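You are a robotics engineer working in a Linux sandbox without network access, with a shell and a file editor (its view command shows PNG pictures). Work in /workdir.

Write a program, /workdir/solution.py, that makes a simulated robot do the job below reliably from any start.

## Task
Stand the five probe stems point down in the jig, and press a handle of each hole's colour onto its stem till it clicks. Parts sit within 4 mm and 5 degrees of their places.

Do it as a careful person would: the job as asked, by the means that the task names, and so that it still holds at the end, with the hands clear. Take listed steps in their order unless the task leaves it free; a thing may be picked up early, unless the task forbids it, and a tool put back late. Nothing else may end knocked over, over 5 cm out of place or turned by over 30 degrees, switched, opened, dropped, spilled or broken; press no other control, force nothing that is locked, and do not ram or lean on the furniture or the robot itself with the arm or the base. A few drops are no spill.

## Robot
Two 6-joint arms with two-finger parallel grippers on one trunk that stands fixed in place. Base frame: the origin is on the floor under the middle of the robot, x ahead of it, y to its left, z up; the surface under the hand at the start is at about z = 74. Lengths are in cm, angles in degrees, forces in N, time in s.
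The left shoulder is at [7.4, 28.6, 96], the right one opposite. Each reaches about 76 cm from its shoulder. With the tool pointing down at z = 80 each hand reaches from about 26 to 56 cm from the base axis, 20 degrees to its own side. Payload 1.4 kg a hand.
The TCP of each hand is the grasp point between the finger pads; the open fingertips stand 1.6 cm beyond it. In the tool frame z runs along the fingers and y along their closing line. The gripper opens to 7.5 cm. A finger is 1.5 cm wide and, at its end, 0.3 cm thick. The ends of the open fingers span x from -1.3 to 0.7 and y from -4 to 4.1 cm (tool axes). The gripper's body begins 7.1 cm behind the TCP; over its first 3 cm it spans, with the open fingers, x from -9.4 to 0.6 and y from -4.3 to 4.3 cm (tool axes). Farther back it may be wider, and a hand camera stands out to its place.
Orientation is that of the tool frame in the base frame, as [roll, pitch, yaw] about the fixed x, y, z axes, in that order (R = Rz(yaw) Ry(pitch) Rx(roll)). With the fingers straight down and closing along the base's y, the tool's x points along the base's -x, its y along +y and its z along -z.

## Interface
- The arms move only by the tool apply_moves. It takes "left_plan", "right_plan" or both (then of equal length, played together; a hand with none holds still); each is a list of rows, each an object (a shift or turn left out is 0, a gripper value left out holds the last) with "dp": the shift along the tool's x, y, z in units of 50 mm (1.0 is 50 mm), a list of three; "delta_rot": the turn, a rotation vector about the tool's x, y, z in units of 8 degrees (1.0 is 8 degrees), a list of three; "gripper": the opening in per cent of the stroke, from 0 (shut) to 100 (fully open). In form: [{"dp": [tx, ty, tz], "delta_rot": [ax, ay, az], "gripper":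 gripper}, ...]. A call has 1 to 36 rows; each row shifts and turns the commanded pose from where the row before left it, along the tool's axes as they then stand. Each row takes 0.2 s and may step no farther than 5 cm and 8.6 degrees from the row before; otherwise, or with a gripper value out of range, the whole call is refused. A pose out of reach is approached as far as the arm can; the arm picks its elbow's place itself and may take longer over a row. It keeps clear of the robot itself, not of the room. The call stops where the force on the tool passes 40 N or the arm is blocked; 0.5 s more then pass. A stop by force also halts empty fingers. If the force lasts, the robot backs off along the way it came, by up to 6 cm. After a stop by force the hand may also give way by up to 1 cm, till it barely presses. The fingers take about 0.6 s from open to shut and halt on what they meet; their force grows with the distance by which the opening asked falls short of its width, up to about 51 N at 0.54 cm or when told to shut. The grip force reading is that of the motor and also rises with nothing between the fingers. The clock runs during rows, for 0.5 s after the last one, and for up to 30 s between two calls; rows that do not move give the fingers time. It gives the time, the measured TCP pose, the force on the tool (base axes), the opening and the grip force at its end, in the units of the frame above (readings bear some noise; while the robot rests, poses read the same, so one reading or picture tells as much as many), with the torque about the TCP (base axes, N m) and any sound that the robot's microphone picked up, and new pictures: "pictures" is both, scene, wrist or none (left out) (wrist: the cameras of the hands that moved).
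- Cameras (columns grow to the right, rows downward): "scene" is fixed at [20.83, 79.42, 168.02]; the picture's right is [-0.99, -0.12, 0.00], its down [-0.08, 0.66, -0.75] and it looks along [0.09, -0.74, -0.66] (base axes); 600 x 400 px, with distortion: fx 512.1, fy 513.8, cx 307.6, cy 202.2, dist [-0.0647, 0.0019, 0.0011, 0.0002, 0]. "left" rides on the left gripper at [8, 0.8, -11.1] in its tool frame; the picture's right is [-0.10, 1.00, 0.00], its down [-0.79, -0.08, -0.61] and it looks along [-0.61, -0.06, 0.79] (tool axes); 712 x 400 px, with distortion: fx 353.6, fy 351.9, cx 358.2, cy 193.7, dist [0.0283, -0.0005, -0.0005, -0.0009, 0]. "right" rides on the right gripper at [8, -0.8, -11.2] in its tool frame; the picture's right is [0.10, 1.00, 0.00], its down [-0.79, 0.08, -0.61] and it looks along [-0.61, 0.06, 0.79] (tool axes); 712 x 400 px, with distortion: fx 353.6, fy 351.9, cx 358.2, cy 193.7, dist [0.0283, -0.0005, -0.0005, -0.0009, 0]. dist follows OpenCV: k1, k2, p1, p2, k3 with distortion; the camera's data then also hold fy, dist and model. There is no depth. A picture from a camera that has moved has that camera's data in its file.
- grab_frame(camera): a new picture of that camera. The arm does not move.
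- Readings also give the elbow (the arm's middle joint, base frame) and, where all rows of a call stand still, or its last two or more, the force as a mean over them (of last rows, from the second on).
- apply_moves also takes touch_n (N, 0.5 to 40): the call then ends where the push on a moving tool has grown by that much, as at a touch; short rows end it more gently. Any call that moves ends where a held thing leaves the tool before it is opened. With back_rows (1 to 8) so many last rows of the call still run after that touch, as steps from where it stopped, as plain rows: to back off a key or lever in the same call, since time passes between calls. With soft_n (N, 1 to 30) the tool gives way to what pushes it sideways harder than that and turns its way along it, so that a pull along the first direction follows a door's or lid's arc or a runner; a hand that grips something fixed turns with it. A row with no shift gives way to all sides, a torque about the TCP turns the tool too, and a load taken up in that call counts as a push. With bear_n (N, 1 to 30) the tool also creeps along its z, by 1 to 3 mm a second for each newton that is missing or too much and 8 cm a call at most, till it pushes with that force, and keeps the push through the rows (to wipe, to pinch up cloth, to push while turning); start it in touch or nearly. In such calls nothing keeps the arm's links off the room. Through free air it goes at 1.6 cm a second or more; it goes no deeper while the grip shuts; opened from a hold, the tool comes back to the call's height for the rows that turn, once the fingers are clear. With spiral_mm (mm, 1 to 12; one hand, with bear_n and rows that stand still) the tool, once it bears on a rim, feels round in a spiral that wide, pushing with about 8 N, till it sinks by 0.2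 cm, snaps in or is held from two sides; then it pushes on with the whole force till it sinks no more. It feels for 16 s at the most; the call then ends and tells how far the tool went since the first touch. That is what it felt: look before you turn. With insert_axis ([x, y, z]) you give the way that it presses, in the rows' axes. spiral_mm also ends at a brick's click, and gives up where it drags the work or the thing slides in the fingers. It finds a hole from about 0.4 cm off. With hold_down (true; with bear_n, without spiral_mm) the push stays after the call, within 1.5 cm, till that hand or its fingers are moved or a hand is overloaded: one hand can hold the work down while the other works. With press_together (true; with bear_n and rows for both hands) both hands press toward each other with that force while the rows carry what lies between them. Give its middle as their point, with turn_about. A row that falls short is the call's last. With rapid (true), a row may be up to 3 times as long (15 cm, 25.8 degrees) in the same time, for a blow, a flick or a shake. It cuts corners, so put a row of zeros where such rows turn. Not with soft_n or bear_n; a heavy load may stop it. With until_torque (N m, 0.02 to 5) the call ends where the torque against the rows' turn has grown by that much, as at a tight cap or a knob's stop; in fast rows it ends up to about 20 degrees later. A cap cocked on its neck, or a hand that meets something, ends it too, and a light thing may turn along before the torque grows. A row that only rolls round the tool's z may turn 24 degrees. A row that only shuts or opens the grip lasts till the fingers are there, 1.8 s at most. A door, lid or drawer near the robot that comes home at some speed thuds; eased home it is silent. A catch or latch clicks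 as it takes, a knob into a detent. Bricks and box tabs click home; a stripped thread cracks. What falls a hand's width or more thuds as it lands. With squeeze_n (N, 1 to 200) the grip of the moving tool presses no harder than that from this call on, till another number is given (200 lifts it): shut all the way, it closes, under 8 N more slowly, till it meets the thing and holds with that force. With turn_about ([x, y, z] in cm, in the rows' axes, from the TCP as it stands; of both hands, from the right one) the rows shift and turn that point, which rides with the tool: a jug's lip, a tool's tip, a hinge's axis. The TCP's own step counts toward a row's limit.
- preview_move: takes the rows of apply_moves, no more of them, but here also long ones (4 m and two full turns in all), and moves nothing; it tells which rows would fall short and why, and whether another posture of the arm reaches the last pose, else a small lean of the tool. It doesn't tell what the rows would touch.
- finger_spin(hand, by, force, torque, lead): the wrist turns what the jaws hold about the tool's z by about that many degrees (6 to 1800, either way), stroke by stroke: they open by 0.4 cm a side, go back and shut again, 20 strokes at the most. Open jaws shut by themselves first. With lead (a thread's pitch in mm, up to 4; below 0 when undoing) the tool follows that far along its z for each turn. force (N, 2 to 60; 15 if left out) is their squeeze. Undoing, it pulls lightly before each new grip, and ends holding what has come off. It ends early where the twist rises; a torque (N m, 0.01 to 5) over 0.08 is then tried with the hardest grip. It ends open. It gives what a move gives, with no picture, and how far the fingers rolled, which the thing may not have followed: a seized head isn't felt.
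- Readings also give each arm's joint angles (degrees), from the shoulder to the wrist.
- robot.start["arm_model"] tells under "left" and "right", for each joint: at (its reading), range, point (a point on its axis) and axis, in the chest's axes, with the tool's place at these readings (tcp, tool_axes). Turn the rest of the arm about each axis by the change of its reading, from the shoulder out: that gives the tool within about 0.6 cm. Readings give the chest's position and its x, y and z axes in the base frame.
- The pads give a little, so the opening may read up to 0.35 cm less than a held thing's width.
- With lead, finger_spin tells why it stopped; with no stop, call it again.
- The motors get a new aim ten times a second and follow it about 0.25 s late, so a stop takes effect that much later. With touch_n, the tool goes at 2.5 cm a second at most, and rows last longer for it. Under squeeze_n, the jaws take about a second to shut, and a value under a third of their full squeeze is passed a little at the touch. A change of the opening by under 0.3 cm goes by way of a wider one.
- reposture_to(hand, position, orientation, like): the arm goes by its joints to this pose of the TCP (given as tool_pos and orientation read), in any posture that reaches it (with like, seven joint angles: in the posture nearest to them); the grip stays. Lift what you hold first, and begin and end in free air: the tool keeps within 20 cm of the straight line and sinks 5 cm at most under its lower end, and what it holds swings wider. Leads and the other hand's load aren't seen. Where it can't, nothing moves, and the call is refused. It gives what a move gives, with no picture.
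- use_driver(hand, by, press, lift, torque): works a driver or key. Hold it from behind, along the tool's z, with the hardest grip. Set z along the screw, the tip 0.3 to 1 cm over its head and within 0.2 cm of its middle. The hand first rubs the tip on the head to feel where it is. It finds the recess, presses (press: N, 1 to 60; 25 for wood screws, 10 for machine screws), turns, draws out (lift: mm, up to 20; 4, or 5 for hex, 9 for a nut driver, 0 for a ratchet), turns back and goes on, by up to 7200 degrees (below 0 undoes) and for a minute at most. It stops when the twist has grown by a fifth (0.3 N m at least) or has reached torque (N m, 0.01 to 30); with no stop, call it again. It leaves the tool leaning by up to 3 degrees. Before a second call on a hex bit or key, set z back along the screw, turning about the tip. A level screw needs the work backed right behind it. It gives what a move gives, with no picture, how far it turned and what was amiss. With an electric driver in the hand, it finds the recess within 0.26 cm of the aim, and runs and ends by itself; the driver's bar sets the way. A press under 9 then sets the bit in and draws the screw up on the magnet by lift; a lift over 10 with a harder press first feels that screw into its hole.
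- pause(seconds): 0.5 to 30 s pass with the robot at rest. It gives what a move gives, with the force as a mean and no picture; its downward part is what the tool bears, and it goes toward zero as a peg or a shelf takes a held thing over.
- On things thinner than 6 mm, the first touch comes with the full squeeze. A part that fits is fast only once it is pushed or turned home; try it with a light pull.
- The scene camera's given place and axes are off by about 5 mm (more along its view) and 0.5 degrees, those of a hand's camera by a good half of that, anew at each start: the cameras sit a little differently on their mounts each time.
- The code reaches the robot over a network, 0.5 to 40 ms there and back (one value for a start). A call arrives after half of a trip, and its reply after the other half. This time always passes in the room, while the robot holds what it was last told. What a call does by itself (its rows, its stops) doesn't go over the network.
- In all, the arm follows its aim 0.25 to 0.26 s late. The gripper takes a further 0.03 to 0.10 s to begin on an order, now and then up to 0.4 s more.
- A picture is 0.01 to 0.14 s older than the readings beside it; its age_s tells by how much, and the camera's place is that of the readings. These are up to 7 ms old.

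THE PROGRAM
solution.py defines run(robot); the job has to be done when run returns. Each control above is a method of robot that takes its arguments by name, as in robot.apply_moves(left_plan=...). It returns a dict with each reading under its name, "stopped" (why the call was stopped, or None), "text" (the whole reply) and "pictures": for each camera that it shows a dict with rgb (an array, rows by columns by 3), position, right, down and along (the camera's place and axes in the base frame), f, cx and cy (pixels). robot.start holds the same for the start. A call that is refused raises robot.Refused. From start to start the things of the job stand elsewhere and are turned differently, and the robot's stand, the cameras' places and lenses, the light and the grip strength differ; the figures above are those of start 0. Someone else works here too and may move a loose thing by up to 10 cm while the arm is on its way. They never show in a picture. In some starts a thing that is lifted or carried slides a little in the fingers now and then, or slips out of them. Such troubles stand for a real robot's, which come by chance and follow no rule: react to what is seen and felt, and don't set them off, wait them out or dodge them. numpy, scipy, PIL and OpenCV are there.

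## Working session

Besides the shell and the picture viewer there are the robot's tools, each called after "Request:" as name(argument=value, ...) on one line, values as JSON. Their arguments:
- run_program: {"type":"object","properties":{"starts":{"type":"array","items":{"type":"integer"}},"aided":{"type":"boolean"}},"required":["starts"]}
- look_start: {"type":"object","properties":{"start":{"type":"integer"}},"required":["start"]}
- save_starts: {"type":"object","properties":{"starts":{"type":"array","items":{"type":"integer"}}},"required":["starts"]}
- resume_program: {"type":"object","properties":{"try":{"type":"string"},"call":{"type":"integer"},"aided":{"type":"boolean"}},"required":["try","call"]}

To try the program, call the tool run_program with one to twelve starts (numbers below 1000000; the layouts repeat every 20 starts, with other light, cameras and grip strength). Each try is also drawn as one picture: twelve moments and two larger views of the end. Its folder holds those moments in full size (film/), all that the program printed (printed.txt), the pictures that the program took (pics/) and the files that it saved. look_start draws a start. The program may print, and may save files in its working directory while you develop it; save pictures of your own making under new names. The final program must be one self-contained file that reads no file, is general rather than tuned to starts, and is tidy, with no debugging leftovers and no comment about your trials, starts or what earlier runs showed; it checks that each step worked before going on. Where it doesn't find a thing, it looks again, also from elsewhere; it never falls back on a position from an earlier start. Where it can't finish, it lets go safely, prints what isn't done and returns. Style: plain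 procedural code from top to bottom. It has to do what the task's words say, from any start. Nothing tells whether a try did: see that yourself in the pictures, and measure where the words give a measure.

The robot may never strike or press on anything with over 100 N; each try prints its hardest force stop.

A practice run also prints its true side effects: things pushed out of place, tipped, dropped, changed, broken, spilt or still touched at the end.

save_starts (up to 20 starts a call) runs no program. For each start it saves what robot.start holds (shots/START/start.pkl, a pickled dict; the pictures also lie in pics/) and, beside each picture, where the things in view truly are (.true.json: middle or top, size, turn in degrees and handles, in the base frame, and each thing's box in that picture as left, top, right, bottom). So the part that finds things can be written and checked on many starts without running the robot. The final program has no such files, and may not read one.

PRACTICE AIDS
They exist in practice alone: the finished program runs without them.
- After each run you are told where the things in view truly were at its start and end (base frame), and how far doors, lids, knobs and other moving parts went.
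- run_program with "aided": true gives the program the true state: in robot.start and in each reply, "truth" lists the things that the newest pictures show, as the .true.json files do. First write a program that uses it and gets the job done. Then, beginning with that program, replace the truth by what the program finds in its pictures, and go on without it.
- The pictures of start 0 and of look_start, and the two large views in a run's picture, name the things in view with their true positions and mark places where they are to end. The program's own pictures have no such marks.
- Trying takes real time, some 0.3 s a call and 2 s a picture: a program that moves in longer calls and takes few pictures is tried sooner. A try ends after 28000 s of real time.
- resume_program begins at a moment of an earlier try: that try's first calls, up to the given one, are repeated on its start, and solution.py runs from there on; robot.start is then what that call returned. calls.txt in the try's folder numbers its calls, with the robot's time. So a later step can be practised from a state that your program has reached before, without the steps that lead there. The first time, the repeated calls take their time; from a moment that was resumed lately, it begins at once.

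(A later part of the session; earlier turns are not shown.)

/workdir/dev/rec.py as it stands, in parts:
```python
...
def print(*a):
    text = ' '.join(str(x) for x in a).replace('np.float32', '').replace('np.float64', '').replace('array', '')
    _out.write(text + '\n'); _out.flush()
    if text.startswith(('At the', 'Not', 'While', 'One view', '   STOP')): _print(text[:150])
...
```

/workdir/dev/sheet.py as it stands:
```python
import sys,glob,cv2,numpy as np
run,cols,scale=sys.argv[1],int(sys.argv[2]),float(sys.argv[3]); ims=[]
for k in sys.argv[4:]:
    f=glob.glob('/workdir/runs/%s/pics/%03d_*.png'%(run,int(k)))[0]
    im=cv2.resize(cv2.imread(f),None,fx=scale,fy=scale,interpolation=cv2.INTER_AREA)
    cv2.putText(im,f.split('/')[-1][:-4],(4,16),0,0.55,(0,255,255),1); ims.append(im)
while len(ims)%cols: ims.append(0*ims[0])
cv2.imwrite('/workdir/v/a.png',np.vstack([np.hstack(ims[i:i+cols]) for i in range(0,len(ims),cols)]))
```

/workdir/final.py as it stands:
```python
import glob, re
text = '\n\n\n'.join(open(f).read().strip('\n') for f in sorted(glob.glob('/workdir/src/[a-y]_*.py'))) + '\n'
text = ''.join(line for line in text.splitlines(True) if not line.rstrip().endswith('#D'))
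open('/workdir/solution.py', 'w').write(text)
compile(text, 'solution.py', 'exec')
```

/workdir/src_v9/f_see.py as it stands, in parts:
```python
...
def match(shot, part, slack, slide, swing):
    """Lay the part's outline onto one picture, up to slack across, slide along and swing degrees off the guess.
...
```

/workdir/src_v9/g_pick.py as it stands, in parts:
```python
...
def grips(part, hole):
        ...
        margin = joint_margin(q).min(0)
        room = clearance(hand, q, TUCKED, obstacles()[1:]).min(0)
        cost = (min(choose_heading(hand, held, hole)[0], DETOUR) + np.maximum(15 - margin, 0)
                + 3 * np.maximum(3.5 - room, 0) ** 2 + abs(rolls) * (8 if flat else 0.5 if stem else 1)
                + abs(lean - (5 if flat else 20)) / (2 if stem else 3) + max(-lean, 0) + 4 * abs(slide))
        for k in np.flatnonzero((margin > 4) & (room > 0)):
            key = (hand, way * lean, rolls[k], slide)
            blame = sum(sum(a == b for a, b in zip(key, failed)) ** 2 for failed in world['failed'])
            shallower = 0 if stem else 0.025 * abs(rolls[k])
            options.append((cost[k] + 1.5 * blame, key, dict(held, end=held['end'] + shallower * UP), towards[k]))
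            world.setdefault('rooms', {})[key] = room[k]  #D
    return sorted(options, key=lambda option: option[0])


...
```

Request:
run_program(starts=[7755,20135,88818,4099,66602,9014,3304,55506,777000,12310,640012,250007])

```text
start 7755: the program ran to its end; ended at 802 s after 487 calls; force stops 0; side effects: none; picture: runs/040_start7755/film.png
truly, at the start (base frame, cm): probe stem middle [24.7, -18.3, 76.6], turned 89.0 degrees; probe stem middle [28.3, -18.5, 76.6], turned 89.0 degrees; probe stem middle [31.9, -18.8, 76.6], turned 89.0 degrees; probe stem middle [35.5, -18.5, 76.6], turned 89.0 degrees; probe stem middle [39.1, -18.8, 76.6], turned 89.0 degrees; red handle middle [36.3, 9.3, 75.7], turned 116.0 degrees; yellow handle middle [30.3, 5.4, 75.7], turned 116.0 degrees; green handle middle [39.4, 11.2, 75.7], turned 116.0 degrees; blue handle middle [27.2, 3.5, 75.7], turned 116.0 degrees; black handle middle [33.3, 7.3, 75.7], turned 116.0 degrees; stem rest middle [31.9, -18.6, 75.4], turned -91.0 degrees; yellow hose plug middle [29.5, 23.9, 74.7], turned 90.0 degrees; green hose plug middle [38.1, 23.9, 74.7], turned 90.0 degrees; red hose plug middle [25.2, 19.9, 74.7], turned 90.0 degrees; blue hose plug middle [33.8, 19.9, 74.7], turned 90.0 degrees; handle board middle [33.3, 7.3, 74.5], turned -58.0 degrees
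truly, at the end (base frame, cm): probe stem middle [48.1, -4.9, 84.9], turned -168.0 degrees; probe stem middle [47.9, -14.6, 84.9], turned -157.0 degrees; probe stem middle [48.1, -9.9, 84.9], turned -164.0 degrees; probe stem middle [47.9, 4.5, 84.9], turned -166.0 degrees; probe stem middle [48.0, -0.3, 84.9], turned -159.0 degrees; red handle middle [47.7, 4.4, 95.7], turned -151.0 degrees; yellow handle middle [48.1, -0.5, 95.7], turned 180.0 degrees; green handle middle [48.2, -4.8, 95.7], turned -147.0 degrees; blue handle middle [48.2, -10.0, 95.7], turned -164.0 degrees; black handle middle [47.7, -14.7, 95.7], turned -152.0 degrees; yellow hose plug middle [29.5, 23.9, 74.7], turned 90.0 degrees; red hose plug middle [25.2, 19.9, 74.7], turned 90.0 degrees; stem rest middle [31.8, -18.6, 75.4], turned -91.0 degrees; blue hose plug middle [33.8, 19.9, 74.7], turned 90.0 degrees; green hose plug middle [38.1, 23.9, 74.7], turned 90.0 degrees; handle board middle [33.5, 7.5, 74.5], turned -56.0 degrees
All five probes stand in the jig, and each handle has clicked.

start 20135: the program ran to its end; ended at 789 s after 472 calls; force stops 0; side effects: none; picture: runs/040_start20135/film.png
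truly, at the start (base frame, cm): probe stem middle [28.3, -18.5, 76.6], turned 89.0 degrees; probe stem middle [31.9, -18.8, 76.6], turned 89.0 degrees; probe stem middle [35.5, -18.5, 76.6], turned 89.0 degrees; probe stem middle [39.1, -18.8, 76.6], turned 89.0 degrees; red handle middle [36.3, 9.3, 75.7], turned 116.0 degrees; yellow handle middle [30.3, 5.4, 75.7], turned 116.0 degrees; green handle middle [39.4, 11.2, 75.7], turned 116.0 degrees; blue handle middle [27.2, 3.5, 75.7], turned 116.0 degrees; black handle middle [33.3, 7.3, 75.7], turned 116.0 degrees; stem rest middle [31.9, -18.6, 75.4], turned -91.0 degrees; yellow hose plug middle [29.5, 23.9, 74.7], turned 90.0 degrees; green hose plug middle [38.1, 23.9, 74.7], turned 90.0 degrees; red hose plug middle [25.2, 19.9, 74.7], turned 90.0 degrees; blue hose plug middle [33.8, 19.9, 74.7], turned 90.0 degrees; handle board middle [33.3, 7.3, 74.5], turned -58.0 degrees; hose chart middle [68.9, 40.0, 87.3], turned -90.0 degrees
truly, at the end (base frame, cm): probe stem middle [47.9, -9.9, 84.9], turned -165.0 degrees; probe stem middle [47.9, -14.7, 84.9], turned -161.0 degrees; probe stem middle [48.1, -5.1, 84.9], turned -165.0 degrees; probe stem middle [48.1, 4.5, 84.9], turned -170.0 degrees; probe stem middle [48.1, -0.3, 84.9], turned -158.0 degrees; red handle middle [48.1, 4.4, 95.7], turned -151.0 degrees; yellow handle middle [48.3, -0.4, 95.7], turned 176.0 degrees; green handle middle [48.3, -5.2, 95.7], turned -147.0 degrees; blue handle middle [47.8, -10.0, 95.7], turned -173.0 degrees; black handle middle [47.7, -14.7, 95.7], turned -154.0 degrees; yellow hose plug middle [29.5, 23.9, 74.7], turned 90.0 degrees; red hose plug middle [25.2, 19.9, 74.7], turned 90.0 degrees; stem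 rest middle [31.7, -18.7, 75.4], turned -91.0 degrees; blue hose plug middle [33.8, 19.9, 74.7], turned 90.0 degrees; green hose plug middle [38.1, 23.9, 74.7], turned 90.0 degrees; handle board middle [33.7, 7.4, 74.5], turned -56.0 degrees
All five probes stand in the jig, and each handle has clicked.

start 88818: the program ran to its end; ended at 777 s after 481 calls; force stops 0; side effects: none; picture: runs/040_start88818/film.png
truly, at the start (base frame, cm): probe stem middle [32.7, -6.9, 76.6], turned 90.0 degrees; probe stem middle [36.3, -7.1, 76.6], turned 90.0 degrees; probe stem middle [39.9, -7.3, 76.6], turned 90.0 degrees; probe stem middle [43.5, -6.9, 76.6], turned 90.0 degrees; probe stem middle [47.1, -7.1, 76.6], turned 90.0 degrees; red handle middle [42.0, 14.4, 75.7], turned 98.0 degrees; yellow handle middle [35.0, 12.6, 75.7], turned 98.0 degrees; green handle middle [45.5, 15.2, 75.7], turned 98.0 degrees; blue handle middle [31.5, 11.7, 75.7], turned 98.0 degrees; black handle middle [38.5, 13.5, 75.7], turned 98.0 degrees; stem rest middle [39.9, -7.1, 75.4], turned -90.0 degrees; handle board middle [38.5, 13.5, 74.5], turned -76.0 degrees; red hose plug middle [30.2, 30.0, 74.7], turned 90.0 degrees; blue hose plug middle [38.8, 30.0, 74.7], turned 90.0 degrees; yellow hose plug middle [34.5, 34.0, 74.7], turned 90.0 degrees; green hose plug middle [43.1, 34.0, 74.7], turned 90.0 degrees
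truly, at the end (base frame, cm): probe stem middle [52.9, -4.5, 84.9], turned -158.0 degrees; probe stem middle [52.9, 0.1, 84.9], turned -162.0 degrees; probe stem middle [52.9, 9.7, 84.9], turned -162.0 degrees; probe stem middle [53.0, 14.5, 84.9], turned -163.0 degrees; probe stem middle [53.0, 4.9, 84.9], turned -146.0 degrees; red handle middle [52.9, 14.3, 95.7], turned 152.0 degrees; yellow handle middle [52.7, 9.5, 95.7], turned -170.0 degrees; green handle middle [53.0, 4.7, 95.7], turned 165.0 degrees; blue handle middle [52.7, 0.1, 95.7], turned 176.0 degrees; black handle middle [52.8, -4.4, 95.7], turned -144.0 degrees; red hose plug middle [30.2, 30.0, 74.7], turned 90.0 degrees; yellow hose plug middle [34.5, 34.0, 74.7], turned 90.0 degrees; blue hose plug middle [38.8, 30.0, 74.7], turned 90.0 degrees; green hose plug middle [43.1, 34.0, 74.7], turned 90.0 degrees; handle board middle [39.3, 13.5, 74.5], turned -75.0 degrees; stem rest middle [39.4, -7.2, 75.4], turned -90.0 degrees
All five probes stand in the jig, and each handle has clicked.

start 4099: the program ran to its end; ended at 901 s after 565 calls; force stops 0; side effects: none; picture: runs/040_start4099/film.png
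truly, at the start (base frame, cm): probe stem middle [32.3, -31.5, 76.6], turned 104.0 degrees; probe stem middle [35.8, -30.8, 76.6], turned 104.0 degrees; probe stem middle [39.4, -30.2, 76.6], turned 104.0 degrees; probe stem middle [42.8, -28.9, 76.6], turned 104.0 degrees; probe stem middle [46.3, -28.3, 76.6], turned 104.0 degrees; red handle middle [41.0, -3.9, 75.7], turned 90.0 degrees; yellow handle middle [33.8, -4.7, 75.7], turned 90.0 degrees; green handle middle [44.6, -3.5, 75.7], turned 90.0 degrees; blue handle middle [30.3, -5.1, 75.7], turned 90.0 degrees; black handle middle [37.4, -4.3, 75.7], turned 90.0 degrees; stem rest middle [39.3, -30.0, 75.4], turned -76.0 degrees; red hose plug middle [30.2, 9.9, 74.7], turned 90.0 degrees; handle board middle [37.4, -4.3, 74.5], turned -83.0 degrees; blue hose plug middle [38.8, 9.9, 74.7], turned 90.0 degrees; yellow hose plug middle [34.5, 13.9, 74.7], turned 90.0 degrees; green hose plug middle [43.1, 13.9, 74.7], turned 90.0 degrees
truly, at the end (base frame, cm): probe stem middle [52.9, -19.9, 84.9], turned -169.0 degrees; probe stem middle [53.1, -24.6, 84.9], turned -155.0 degrees; probe stem middle [53.1, -5.3, 84.9], turned -162.0 degrees; probe stem middle [52.9, -15.0, 84.9], turned -167.0 degrees; probe stem middle [53.0, -10.3, 84.9], turned -158.0 degrees; red handle middle [53.2, -5.2, 95.7], turned -156.0 degrees; yellow handle middle [53.0, -10.4, 95.7], turned -176.0 degrees; green handle middle [52.7, -14.9, 95.7], turned -157.0 degrees; blue handle middle [52.8, -20.1, 95.7], turned -174.0 degrees; black handle middle [53.3, -24.7, 95.7], turned -158.0 degrees; stem rest middle [39.2, -30.0, 75.4], turned -76.0 degrees; yellow hose plug middle [34.5, 13.9, 74.7], turned 90.0 degrees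; red hose plug middle [30.2, 9.9, 74.7], turned 90.0 degrees; blue hose plug middle [38.8, 9.9, 74.7], turned 90.0 degrees; green hose plug middle [43.1, 13.9, 74.7], turned 90.0 degrees; handle board middle [36.7, -4.3, 74.5], turned -79.0 degrees
All five probes stand in the jig, and each handle has clicked.

start 66602: the program ran to its end; ended at 765 s after 476 calls; force stops 0; side effects: none; picture: runs/040_start66602/film.png
truly, at the start (base frame, cm): probe stem middle [28.9, -20.0, 76.6], turned 92.0 degrees; probe stem middle [32.5, -20.1, 76.6], turned 92.0 degrees; probe stem middle [36.1, -20.2, 76.6], turned 92.0 degrees; probe stem middle [39.7, -19.7, 76.6], turned 92.0 degrees; probe stem middle [43.3, -19.8, 76.6], turned 92.0 degrees; red handle middle [40.9, -2.1, 75.7], turned 80.0 degrees; yellow handle middle [33.7, -1.6, 75.7], turned 80.0 degrees; green handle middle [44.5, -2.4, 75.7], turned 80.0 degrees; blue handle middle [30.1, -1.4, 75.7], turned 80.0 degrees; black handle middle [37.3, -1.9, 75.7], turned 80.0 degrees; handle board middle [37.3, -1.9, 74.5], turned -94.0 degrees; red hose plug middle [30.2, 19.9, 74.7], turned 90.0 degrees; stem rest middle [36.1, -20.0, 75.4], turned -88.0 degrees; blue hose plug middle [38.8, 19.9, 74.7], turned 90.0 degrees; yellow hose plug middle [34.5, 23.9, 74.7], turned 90.0 degrees; green hose plug middle [43.1, 23.9, 74.7], turned 90.0 degrees
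truly, at the end (base frame, cm): probe stem middle [53.1, 4.6, 84.9], turned -163.0 degrees; probe stem middle [52.9, -14.6, 84.9], turned -158.0 degrees; probe stem middle [52.9, -9.9, 84.9], turned -165.0 degrees; probe stem middle [52.9, -5.0, 84.9], turned -164.0 degrees; probe stem middle [53.1, -0.3, 84.9], turned -159.0 degrees; red handle middle [53.2, 4.6, 95.7], turned -163.0 degrees; yellow handle middle [53.2, -0.5, 95.7], turned -177.0 degrees; green handle middle [52.7, -5.0, 95.7], turned -151.0 degrees; blue handle middle [52.8, -10.0, 95.7], turned -173.0 degrees; black handle middle [52.7, -14.5, 95.7], turned -159.0 degrees; stem rest middle [36.2, -20.0, 75.4], turned -88.0 degrees; handle board middle [37.7, -1.9, 74.5], turned -91.0 degrees
All five probes stand in the jig, and each handle has clicked.

start 9014: the program ran to its end; ended at 832 s after 501 calls; force stops 0; side effects: none; picture: runs/040_start9014/film.png
truly, at the start (base frame, cm): probe stem middle [27.3, -20.6, 76.6], turned 119.0 degrees; probe stem middle [30.6, -19.0, 76.6], turned 119.0 degrees; probe stem middle [33.8, -17.4, 76.6], turned 119.0 degrees; probe stem middle [36.7, -15.3, 76.6], turned 119.0 degrees; probe stem middle [40.0, -13.7, 76.6], turned 119.0 degrees; red handle middle [35.4, 10.1, 75.7], turned 85.0 degrees; yellow handle middle [28.2, 9.9, 75.7], turned 85.0 degrees; green handle middle [39.0, 10.1, 75.7], turned 85.0 degrees; blue handle middle [24.6, 9.8, 75.7], turned 85.0 degrees; black handle middle [31.8, 10.0, 75.7], turned 85.0 degrees; handle board middle [31.8, 10.0, 74.5], turned -89.0 degrees; stem rest middle [33.7, -17.2, 75.4], turned -61.0 degrees; blue hose plug middle [33.8, 24.9, 74.7], turned 90.0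 degrees; yellow hose plug middle [29.5, 28.9, 74.7], turned 90.0 degrees; green hose plug middle [38.1, 28.9, 74.7], turned 90.0 degrees; leaflet middle [67.1, -5.1, 87.3], turned -85.0 degrees
truly, at the end (base frame, cm): probe stem middle [48.1, -0.1, 84.9], turned -170.0 degrees; probe stem middle [47.9, -9.6, 84.9], turned -159.0 degrees; probe stem middle [47.9, 9.7, 84.9], turned -164.0 degrees; probe stem middle [47.9, 4.8, 84.9], turned -166.0 degrees; probe stem middle [47.9, -4.8, 84.9], turned -165.0 degrees; red handle middle [47.7, 9.9, 95.7], turned -152.0 degrees; yellow handle middle [47.7, 4.9, 95.7], turned -175.0 degrees; green handle middle [48.2, -0.2, 95.7], turned 158.0 degrees; blue handle middle [47.8, -4.8, 95.7], turned -167.0 degrees; black handle middle [47.7, -9.6, 95.7], turned -157.0 degrees; red hose plug middle [25.2, 24.9, 74.7], turned 90.0 degrees; yellow hose plug middle [29.5, 28.9, 74.7], turned 90.0 degrees; blue hose plug middle [33.8, 24.9, 74.7], turned 90.0 degrees; green hose plug middle [38.1, 28.9, 74.7], turned 90.0 degrees; stem rest middle [33.1, -17.6, 75.4], turned -61.0 degrees; handle board middle [32.6, 9.1, 74.5], turned -89.0 degrees
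At the red hole: the left hand is held up.
All five probes stand in the jig, and each handle has clicked.

start 3304: the program ran to its end; ended at 803 s after 515 calls; force stops 0; side effects: none; picture: runs/040_start3304/film.png
truly, at the start (base frame, cm): probe stem middle [30.8, -16.7, 76.6], turned 83.0 degrees; probe stem middle [34.4, -17.3, 76.6], turned 83.0 degrees; probe stem middle [37.9, -17.9, 76.6], turned 83.0 degrees; probe stem middle [41.6, -17.9, 76.6], turned 83.0 degrees; probe stem middle [45.1, -18.6, 76.6], turned 83.0 degrees; red handle middle [42.0, 8.7, 75.7], turned 81.0 degrees; yellow handle middle [34.8, 9.1, 75.7], turned 81.0 degrees; green handle middle [45.6, 8.5, 75.7], turned 81.0 degrees; blue handle middle [31.2, 9.3, 75.7], turned 81.0 degrees; black handle middle [38.4, 8.9, 75.7], turned 81.0 degrees; handle board middle [38.4, 8.9, 74.5], turned -93.0 degrees; red hose plug middle [30.2, 19.9, 74.7], turned 90.0 degrees; blue hose plug middle [38.8, 19.9, 74.7], turned 90.0 degrees; yellow hose plug middle [34.5, 23.9, 74.7], turned 90.0 degrees; stem rest middle [38.0, -17.7, 75.4], turned -97.0 degrees; green hose plug middle [43.1, 23.9, 74.7], turned 90.0 degrees
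truly, at the end (base frame, cm): probe stem middle [52.9, -9.9, 84.9], turned -168.0 degrees; probe stem middle [53.1, -14.6, 84.9], turned -159.0 degrees; probe stem middle [52.9, -5.0, 84.9], turned -162.0 degrees; probe stem middle [52.9, 4.7, 84.9], turned -168.0 degrees; probe stem middle [52.9, -0.3, 84.9], turned -149.0 degrees; red handle middle [52.7, 4.8, 95.7], turned -137.0 degrees; yellow handle middle [52.8, -0.5, 95.7], turned 178.0 degrees; green handle middle [52.7, -5.0, 95.7], turned 162.0 degrees; blue handle middle [52.7, -9.9, 95.7], turned -178.0 degrees; black handle middle [53.3, -14.7, 95.7], turned 164.0 degrees; red hose plug middle [30.2, 19.9, 74.7], turned 90.0 degrees; yellow hose plug middle [34.5, 23.9, 74.7], turned 90.0 degrees; blue hose plug middle [38.8, 19.9, 74.7], turned 90.0 degrees; stem rest middle [38.1, -17.8, 75.4], turned -96.0 degrees; green hose plug middle [43.1, 23.9, 74.7], turned 90.0 degrees; handle board middle [39.1, 8.4, 74.5], turned -91.0 degrees
All five probes stand in the jig, and each handle has clicked.

start 55506: the program ran to its end; ended at 775 s after 483 calls; force stops 0; side effects: none; picture: runs/040_start55506/film.png
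truly, at the start (base frame, cm): probe stem middle [30.0, -19.2, 76.6], turned 92.0 degrees; probe stem middle [33.6, -19.3, 76.6], turned 92.0 degrees; probe stem middle [37.2, -19.3, 76.6], turned 92.0 degrees; probe stem middle [40.8, -18.8, 76.6], turned 92.0 degrees; probe stem middle [44.4, -18.9, 76.6], turned 92.0 degrees; red handle middle [40.2, 1.1, 75.7], turned 95.0 degrees; yellow handle middle [33.1, -0.3, 75.7], turned 95.0 degrees; green handle middle [43.7, 1.8, 75.7], turned 95.0 degrees; blue handle middle [29.6, -1.0, 75.7], turned 95.0 degrees; black handle middle [36.6, 0.4, 75.7], turned 95.0 degrees; handle board middle [36.6, 0.4, 74.5], turned -79.0 degrees; red hose plug middle [30.2, 14.9, 74.7], turned 90.0 degrees; stem rest middle [37.2, -19.1, 75.4], turned -88.0 degrees; blue hose plug middle [38.8, 14.9, 74.7], turned 90.0 degrees; yellow hose plug middle [34.5, 18.9, 74.7], turned 90.0 degrees; green hose plug middle [43.1, 18.9, 74.7], turned 90.0 degrees
truly, at the end (base frame, cm): probe stem middle [53.1, -14.9, 84.9], turned -168.0 degrees; probe stem middle [53.1, -19.6, 84.9], turned -155.0 degrees; probe stem middle [52.9, -10.0, 84.9], turned -166.0 degrees; probe stem middle [52.9, -5.2, 84.9], turned -171.0 degrees; probe stem middle [52.9, -0.4, 84.9], turned -165.0 degrees; red handle middle [52.7, -0.4, 95.7], turned -160.0 degrees; yellow handle middle [52.7, -5.1, 95.7], turned 178.0 degrees; green handle middle [52.7, -10.0, 95.7], turned -157.0 degrees; blue handle middle [53.1, -15.1, 95.7], turned -179.0 degrees; black handle middle [53.3, -19.6, 95.7], turned -159.0 degrees; stem rest middle [37.4, -19.2, 75.4], turned -89.0 degrees; blue hose plug middle [38.8, 14.9, 74.7], turned 90.0 degrees; green hose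 plug middle [43.1, 18.9, 74.7], turned 90.0 degrees; handle board middle [37.4, 0.5, 74.5], turned -78.0 degrees
All five probes stand in the jig, and each handle has clicked.

start 777000: the program ran to its end; ended at 803 s after 490 calls; force stops 0; side effects: none; picture: runs/040_start777000/film.png
truly, at the start (base frame, cm): probe stem middle [23.5, -21.4, 76.6], turned 90.0 degrees; probe stem middle [27.1, -21.6, 76.6], turned 90.0 degrees; probe stem middle [30.7, -21.8, 76.6], turned 90.0 degrees; probe stem middle [34.3, -21.4, 76.6], turned 90.0 degrees; probe stem middle [37.9, -21.6, 76.6], turned 90.0 degrees; red handle middle [36.0, 5.2, 75.7], turned 102.0 degrees; yellow handle middle [29.2, 2.9, 75.7], turned 102.0 degrees; green handle middle [39.4, 6.4, 75.7], turned 102.0 degrees; blue handle middle [25.8, 1.8, 75.7], turned 102.0 degrees; black handle middle [32.6, 4.1, 75.7], turned 102.0 degrees; stem rest middle [30.7, -21.6, 75.4], turned -90.0 degrees; handle board middle [32.6, 4.1, 74.5], turned -71.0 degrees; red hose plug middle [25.2, 14.9, 74.7], turned 90.0 degrees; blue hose plug middle [33.8, 14.9, 74.7], turned 90.0 degrees; yellow hose plug middle [29.5, 18.9, 74.7], turned 90.0 degrees; green hose plug middle [38.1, 18.9, 74.7], turned 90.0 degrees
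truly, at the end (base frame, cm): probe stem middle [47.9, -10.1, 84.9], turned -166.0 degrees; probe stem middle [47.9, -19.7, 84.9], turned -157.0 degrees; probe stem middle [47.9, -14.9, 84.9], turned -168.0 degrees; probe stem middle [47.9, -5.3, 84.9], turned -166.0 degrees; probe stem middle [47.9, -0.5, 84.9], turned -163.0 degrees; red handle middle [47.7, -0.5, 95.7], turned -161.0 degrees; yellow handle middle [47.8, -5.5, 95.7], turned -163.0 degrees; green handle middle [47.7, -10.3, 95.7], turned -137.0 degrees; blue handle middle [47.8, -15.0, 95.7], turned -171.0 degrees; black handle middle [47.6, -19.7, 95.7], turned -149.0 degrees; stem rest middle [30.6, -21.7, 75.4], turned -90.0 degrees; yellow hose plug middle [29.5, 18.9, 74.7], turned 90.0 degrees; red hose plug middle [25.2, 14.9, 74.7], turned 90.0 degrees; blue hose plug middle [33.8, 14.9, 74.7], turned 90.0 degrees; green hose plug middle [38.1, 18.9, 74.7], turned 90.0 degrees; handle board middle [33.7, 4.3, 74.5], turned -70.0 degrees
All five probes stand in the jig, and each handle has clicked.

start 12310: the program ran to its end; ended at 777 s after 478 calls; force stops 0; side effects: none; picture: runs/040_start12310/film.png
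truly, at the start (base frame, cm): probe stem middle [30.7, -25.4, 76.6], turned 96.0 degrees; probe stem middle [34.3, -25.2, 76.6], turned 96.0 degrees; probe stem middle [37.9, -25.0, 76.6], turned 96.0 degrees; probe stem middle [41.4, -24.2, 76.6], turned 96.0 degrees; probe stem middle [45.0, -24.0, 76.6], turned 96.0 degrees; red handle middle [41.1, -3.3, 75.7], turned 78.0 degrees; yellow handle middle [33.9, -2.6, 75.7], turned 78.0 degrees; green handle middle [44.7, -3.7, 75.7], turned 78.0 degrees; blue handle middle [30.4, -2.3, 75.7], turned 78.0 degrees; black handle middle [37.5, -3.0, 75.7], turned 78.0 degrees; stem rest middle [37.9, -24.8, 75.4], turned -84.0 degrees; yellow hose plug middle [34.5, 18.9, 74.7], turned 90.0 degrees; green hose plug middle [43.1, 18.9, 74.7], turned 90.0 degrees; red hose plug middle [30.2, 14.9, 74.7], turned 90.0 degrees; blue hose plug middle [38.8, 14.9, 74.7], turned 90.0 degrees; handle board middle [37.5, -3.0, 74.5], turned -96.0 degrees
truly, at the end (base frame, cm): probe stem middle [52.9, -14.8, 84.9], turned -166.0 degrees; probe stem middle [52.8, -19.6, 84.9], turned -155.0 degrees; probe stem middle [53.0, -10.0, 84.9], turned -166.0 degrees; probe stem middle [53.0, -5.2, 84.9], turned -166.0 degrees; probe stem middle [53.0, -0.6, 84.9], turned -163.0 degrees; red handle middle [53.1, -0.7, 95.7], turned -159.0 degrees; yellow handle middle [53.0, -5.2, 95.7], turned -175.0 degrees; green handle middle [53.1, -10.0, 95.7], turned -155.0 degrees; blue handle middle [52.7, -14.8, 95.7], turned -168.0 degrees; black handle middle [52.6, -19.6, 95.7], turned -158.0 degrees; stem rest middle [37.6, -24.8, 75.4], turned -85.0 degrees; blue hose plug middle [38.8, 14.9, 74.7], turned 90.0 degrees; green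 hose plug middle [43.1, 18.9, 74.7], turned 90.0 degrees; handle board middle [37.1, -2.9, 74.5], turned -95.0 degrees
All five probes stand in the jig, and each handle has clicked.

start 640012: the program ran to its end; ended at 775 s after 486 calls; force stops 0; side effects: none; picture: runs/040_start640012/film.png
truly, at the start (base frame, cm): probe stem middle [25.1, -14.8, 76.6], turned 102.0 degrees; probe stem middle [28.7, -14.3, 76.6], turned 102.0 degrees; probe stem middle [32.3, -13.7, 76.6], turned 102.0 degrees; probe stem middle [35.7, -12.6, 76.6], turned 102.0 degrees; probe stem middle [39.3, -12.1, 76.6], turned 102.0 degrees; red handle middle [35.8, 6.3, 75.7], turned 63.0 degrees; yellow handle middle [29.0, 8.9, 75.7], turned 63.0 degrees; green handle middle [39.1, 5.1, 75.7], turned 63.0 degrees; blue handle middle [25.7, 10.1, 75.7], turned 63.0 degrees; black handle middle [32.4, 7.6, 75.7], turned 63.0 degrees; handle board middle [32.4, 7.6, 74.5], turned -111.0 degrees; stem rest middle [32.2, -13.5, 75.4], turned -78.0 degrees; red hose plug middle [25.2, 19.9, 74.7], turned 90.0 degrees; blue hose plug middle [33.8, 19.9, 74.7], turned 90.0 degrees; yellow hose plug middle [29.5, 23.9, 74.7], turned 90.0 degrees; green hose plug middle [38.1, 23.9, 74.7], turned 90.0 degrees
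truly, at the end (base frame, cm): probe stem middle [48.1, -9.9, 84.9], turned -164.0 degrees; probe stem middle [48.1, -14.7, 84.9], turned -160.0 degrees; probe stem middle [48.1, -5.0, 84.9], turned -165.0 degrees; probe stem middle [47.9, -0.3, 84.9], turned -166.0 degrees; probe stem middle [48.1, 4.5, 84.9], turned -166.0 degrees; red handle middle [48.1, 4.3, 95.7], turned 152.0 degrees; yellow handle middle [47.8, -0.5, 95.7], turned 174.0 degrees; green handle middle [48.3, -4.9, 95.7], turned 163.0 degrees; blue handle middle [48.3, -10.0, 95.7], turned -180.0 degrees; black handle middle [48.3, -14.8, 95.7], turned 161.0 degrees; yellow hose plug middle [29.5, 23.9, 74.7], turned 90.0 degrees; red hose plug middle [25.2, 19.9, 74.7], turned 90.0 degrees; blue hose plug middle [33.8, 19.9, 74.7], turned 90.0 degrees; green hose plug middle [38.1, 23.9, 74.7], turned 90.0 degrees; stem rest middle [31.5, -13.7, 75.4], turned -78.0 degrees; handle board middle [32.7, 6.7, 74.5], turned -107.0 degrees
All five probes stand in the jig, and each handle has clicked.

start 250007: the program ran to its end; ended at 805 s after 488 calls; force stops 0; side effects: none; picture: runs/040_start250007/film.png
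truly, at the start (base frame, cm): probe stem middle [30.1, -22.6, 76.6], turned 99.0 degrees; probe stem middle [33.7, -22.2, 76.6], turned 99.0 degrees; probe stem middle [37.3, -21.9, 76.6], turned 99.0 degrees; probe stem middle [40.8, -21.0, 76.6], turned 99.0 degrees; probe stem middle [44.3, -20.6, 76.6], turned 99.0 degrees; red handle middle [41.8, -1.2, 75.7], turned 65.0 degrees; yellow handle middle [34.9, 1.1, 75.7], turned 65.0 degrees; green handle middle [45.2, -2.3, 75.7], turned 65.0 degrees; blue handle middle [31.5, 2.2, 75.7], turned 65.0 degrees; black handle middle [38.3, -0.1, 75.7], turned 65.0 degrees; stem rest middle [37.2, -21.7, 75.4], turned -81.0 degrees; handle board middle [38.3, -0.1, 74.5], turned -108.0 degrees; red hose plug middle [30.2, 19.9, 74.7], turned 90.0 degrees; blue hose plug middle [38.8, 19.9, 74.7], turned 90.0 degrees; yellow hose plug middle [34.5, 23.9, 74.7], turned 90.0 degrees; green hose plug middle [43.1, 23.9, 74.7], turned 90.0 degrees
truly, at the end (base frame, cm): probe stem middle [53.0, -9.7, 84.9], turned -171.0 degrees; probe stem middle [53.0, -14.7, 84.9], turned -163.0 degrees; probe stem middle [53.1, -5.1, 84.9], turned -166.0 degrees; probe stem middle [53.0, 4.5, 84.9], turned -169.0 degrees; probe stem middle [52.9, -0.2, 84.9], turned -163.0 degrees; red handle middle [53.0, 4.3, 95.7], turned 163.0 degrees; yellow handle middle [52.9, -0.1, 95.7], turned 177.0 degrees; green handle middle [53.2, -5.3, 95.7], turned -143.0 degrees; blue handle middle [52.9, -9.7, 95.7], turned -175.0 degrees; black handle middle [52.9, -14.9, 95.7], turned 158.0 degrees; stem rest middle [37.5, -21.7, 75.4], turned -82.0 degrees; blue hose plug middle [38.8, 19.9, 74.7], turned 90.0 degrees; handle board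 middle [38.8, -0.3, 74.5], turned -107.0 degrees
All five probes stand in the jig, and each handle has clicked.
```

```bash
cd /workdir && grep -B9 -A3 "held up" runs/033_start54/log.txt runs/027_start34/log.txt | sed "s/ s[01]\.[0-9][0-9] e[-0-9.]*//g" | cut -d- -f2- | cut -c1-170 | head -30; ls runs/040_start9014/pics | grep png | sort -n | sed -n '55,125p' | sed 's/.png//; s/_left/L/; s/_right/R/' | tr '\n' ' '
```

```text
215L 220R 222R 225R 227R 231R 237R 242L 246L 250L 264L 268R 270R 274R 280R 284L 289L 293L 307L 311L 313L 316L 318L 322L 328L 333R 338R 342R 343R 344L 358R 362L 364L 367L 376L 381R 383R 386R 392R 397L 401L 405L 406L 407R 421L 425R 427R 430R 436R 440L 444L 449L 450L 451R 464L 467R 469R 472R 479R 483L 487L 491L 492L 493R 508L 511R 513R 516R 522R 526L 531L 
```

```bash
cd /workdir && python3 dev/sheet.py 040_start9014 3 0.55 362 364 367 376 381 383; grep -E "==|grip|low|down|shut|examine" runs/033_start54/log.txt | sed "s/ s[01]\.[0-9][0-9] e[-0-9.]*//g" | awk '/== green green/,/== black black/' | cut -c1-150
```

```text
== green green n 270 t 461.0
   grip ((25.27710392584644), ('right', 0, (-18.0), 0)) 69 room 3.0
   examine 73 right [38.54 11.01 75.45] [-0.04  1.   -0.01] [['f0.94', 'f0.91'], ['f0.58', 'f0.62'], ['f0.92', 'f0.88'], ['f0.56', 'f0.61']]
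   grip ((25.12139952914272), ('right', 0, (-18.0), 0)) 68 room 3.1
   low 74 [-0.06  0.07  0.  ] ['f0.92']
   down 282 [-0.18 -0.22 -0.17] [-6.  -8.9  1.6]
   shut 1.61 [-0.22 -0.24 -0.15]
== red red n 314 t 522.9
   grip ((11.383626694871715), ('left', 30, (0.0), 0)) 79 room 3.3
   examine 85 left [34.66 10.63 75.01] [-0.04  1.    0.03] [['f0.79', 'f0.90'], ['f0.65', 'f0.59'], ['f0.81', 'f0.91'], ['f0.64', 'f0.59']]
   grip ((11.473248986385924), ('left', 30, (0.0), 0)) 82 room 3.2
   low 86 [-0.   -0.01 -0.  ] ['f0.89']
   down 326 [ 1.06 -0.29 -0.65] [-4.4  2.2  8.7]
   shut 1.65 [ 1.08 -0.33 -0.65]
== black black n 360 t 585.4
```

View /workdir/v/a.png

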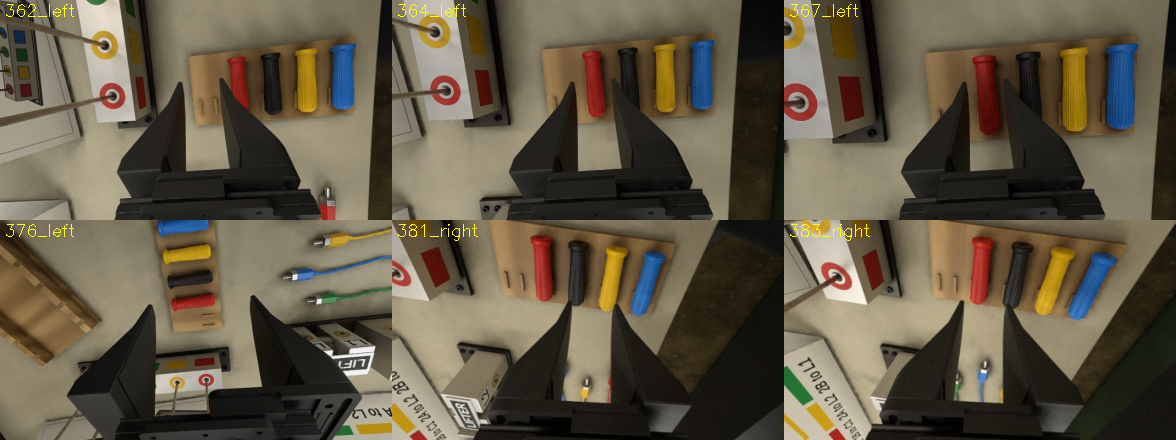

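```bash
cd /workdir && cat > dev/down.py <<'E'
import re,glob,collections,numpy as np
R=collections.defaultdict(list)
for f in sorted(glob.glob('runs/03[23589]_*/log.txt')+glob.glob('runs/02[457]_*/log.txt')):
    name=None
    for l in open(f):
        if l.startswith('=='): name=l.split()[1]
        m=re.match(r"   grip \(\(.*?\), \('(\w+)', (-?\d+), \(?([-\d.]+)\)?",l)
        if m: lean,roll=int(m[2]),float(m[3])
        m=re.match(r"   down \d+ \[(.*?)\] \[(.*?)\]",l)
        if m and name!='stem':
            o=np.array(m[1].split(),float); F=np.array(m[2].split(),float); L=np.radians(lean)
            R[lean,abs(roll)>7].append((o[0]*np.sin(L)-o[2]*np.cos(L),F[2]))
for k in sorted(R):
    v=np.array(R[k]); print(k,len(v),'held up by',np.percentile(v[:,0],(0,10,50,90,100)).round(2),'Fz',np.percentile(v[:,1],(10,50,90)).round(1))
E
python3 dev/down.py
```

```text
(-10, False) 2 held up by [0.22 0.23 0.29 0.35 0.37] Fz [3.3 3.7 4.1]
(-5, False) 6 held up by [0.07 0.11 0.23 0.46 0.5 ] Fz [3.  3.5 5.2]
(-5, True) 1 held up by [0.42 0.42 0.42 0.42 0.42] Fz [4.4 4.4 4.4]
(0, False) 33 held up by [-0.05  0.02  0.2   0.89  1.07] Fz [2.5 4.3 7.2]
(0, True) 18 held up by [-0.02  0.04  0.32  0.47  0.58] Fz [1.5 2.7 4.7]
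(10, False) 56 held up by [0.19 0.24 0.35 0.46 0.72] Fz [3.2 4.6 6. ]
(10, True) 6 held up by [0.19 0.27 0.74 2.2  3.56] Fz [ 2.6  4.4 13. ]
(20, False) 98 held up by [-0.28  0.3   0.47  0.73  4.92] Fz [4.1 6.  8.8]
(20, True) 1 held up by [0.97 0.97 0.97 0.97 0.97] Fz [8.9 8.9 8.9]
(30, False) 10 held up by [0.13 0.19 0.43 1.02 1.09] Fz [3.9 5.8 8. ]
```

```bash
cd /workdir && sed -i 's/shallower = 0 if stem else 0.025 \* abs(rolls\[k\])$/shallower = 0 if stem else 0.025 * abs(rolls[k]) + 0.012 * max(lean - 10, 0)/' src/g_pick.py && python3 final.py && diff final_v3.py solution.py; md5sum solution.py; cp -r src src_v10; cp solution.py final_v4.py
```

```text
907c907
<             shallower = 0 if stem else 0.025 * abs(rolls[k])
---
>             shallower = 0 if stem else 0.025 * abs(rolls[k]) + 0.012 * max(lean - 10, 0)
66b36ed8b9315e60e4063af70aed7423  solution.py
```

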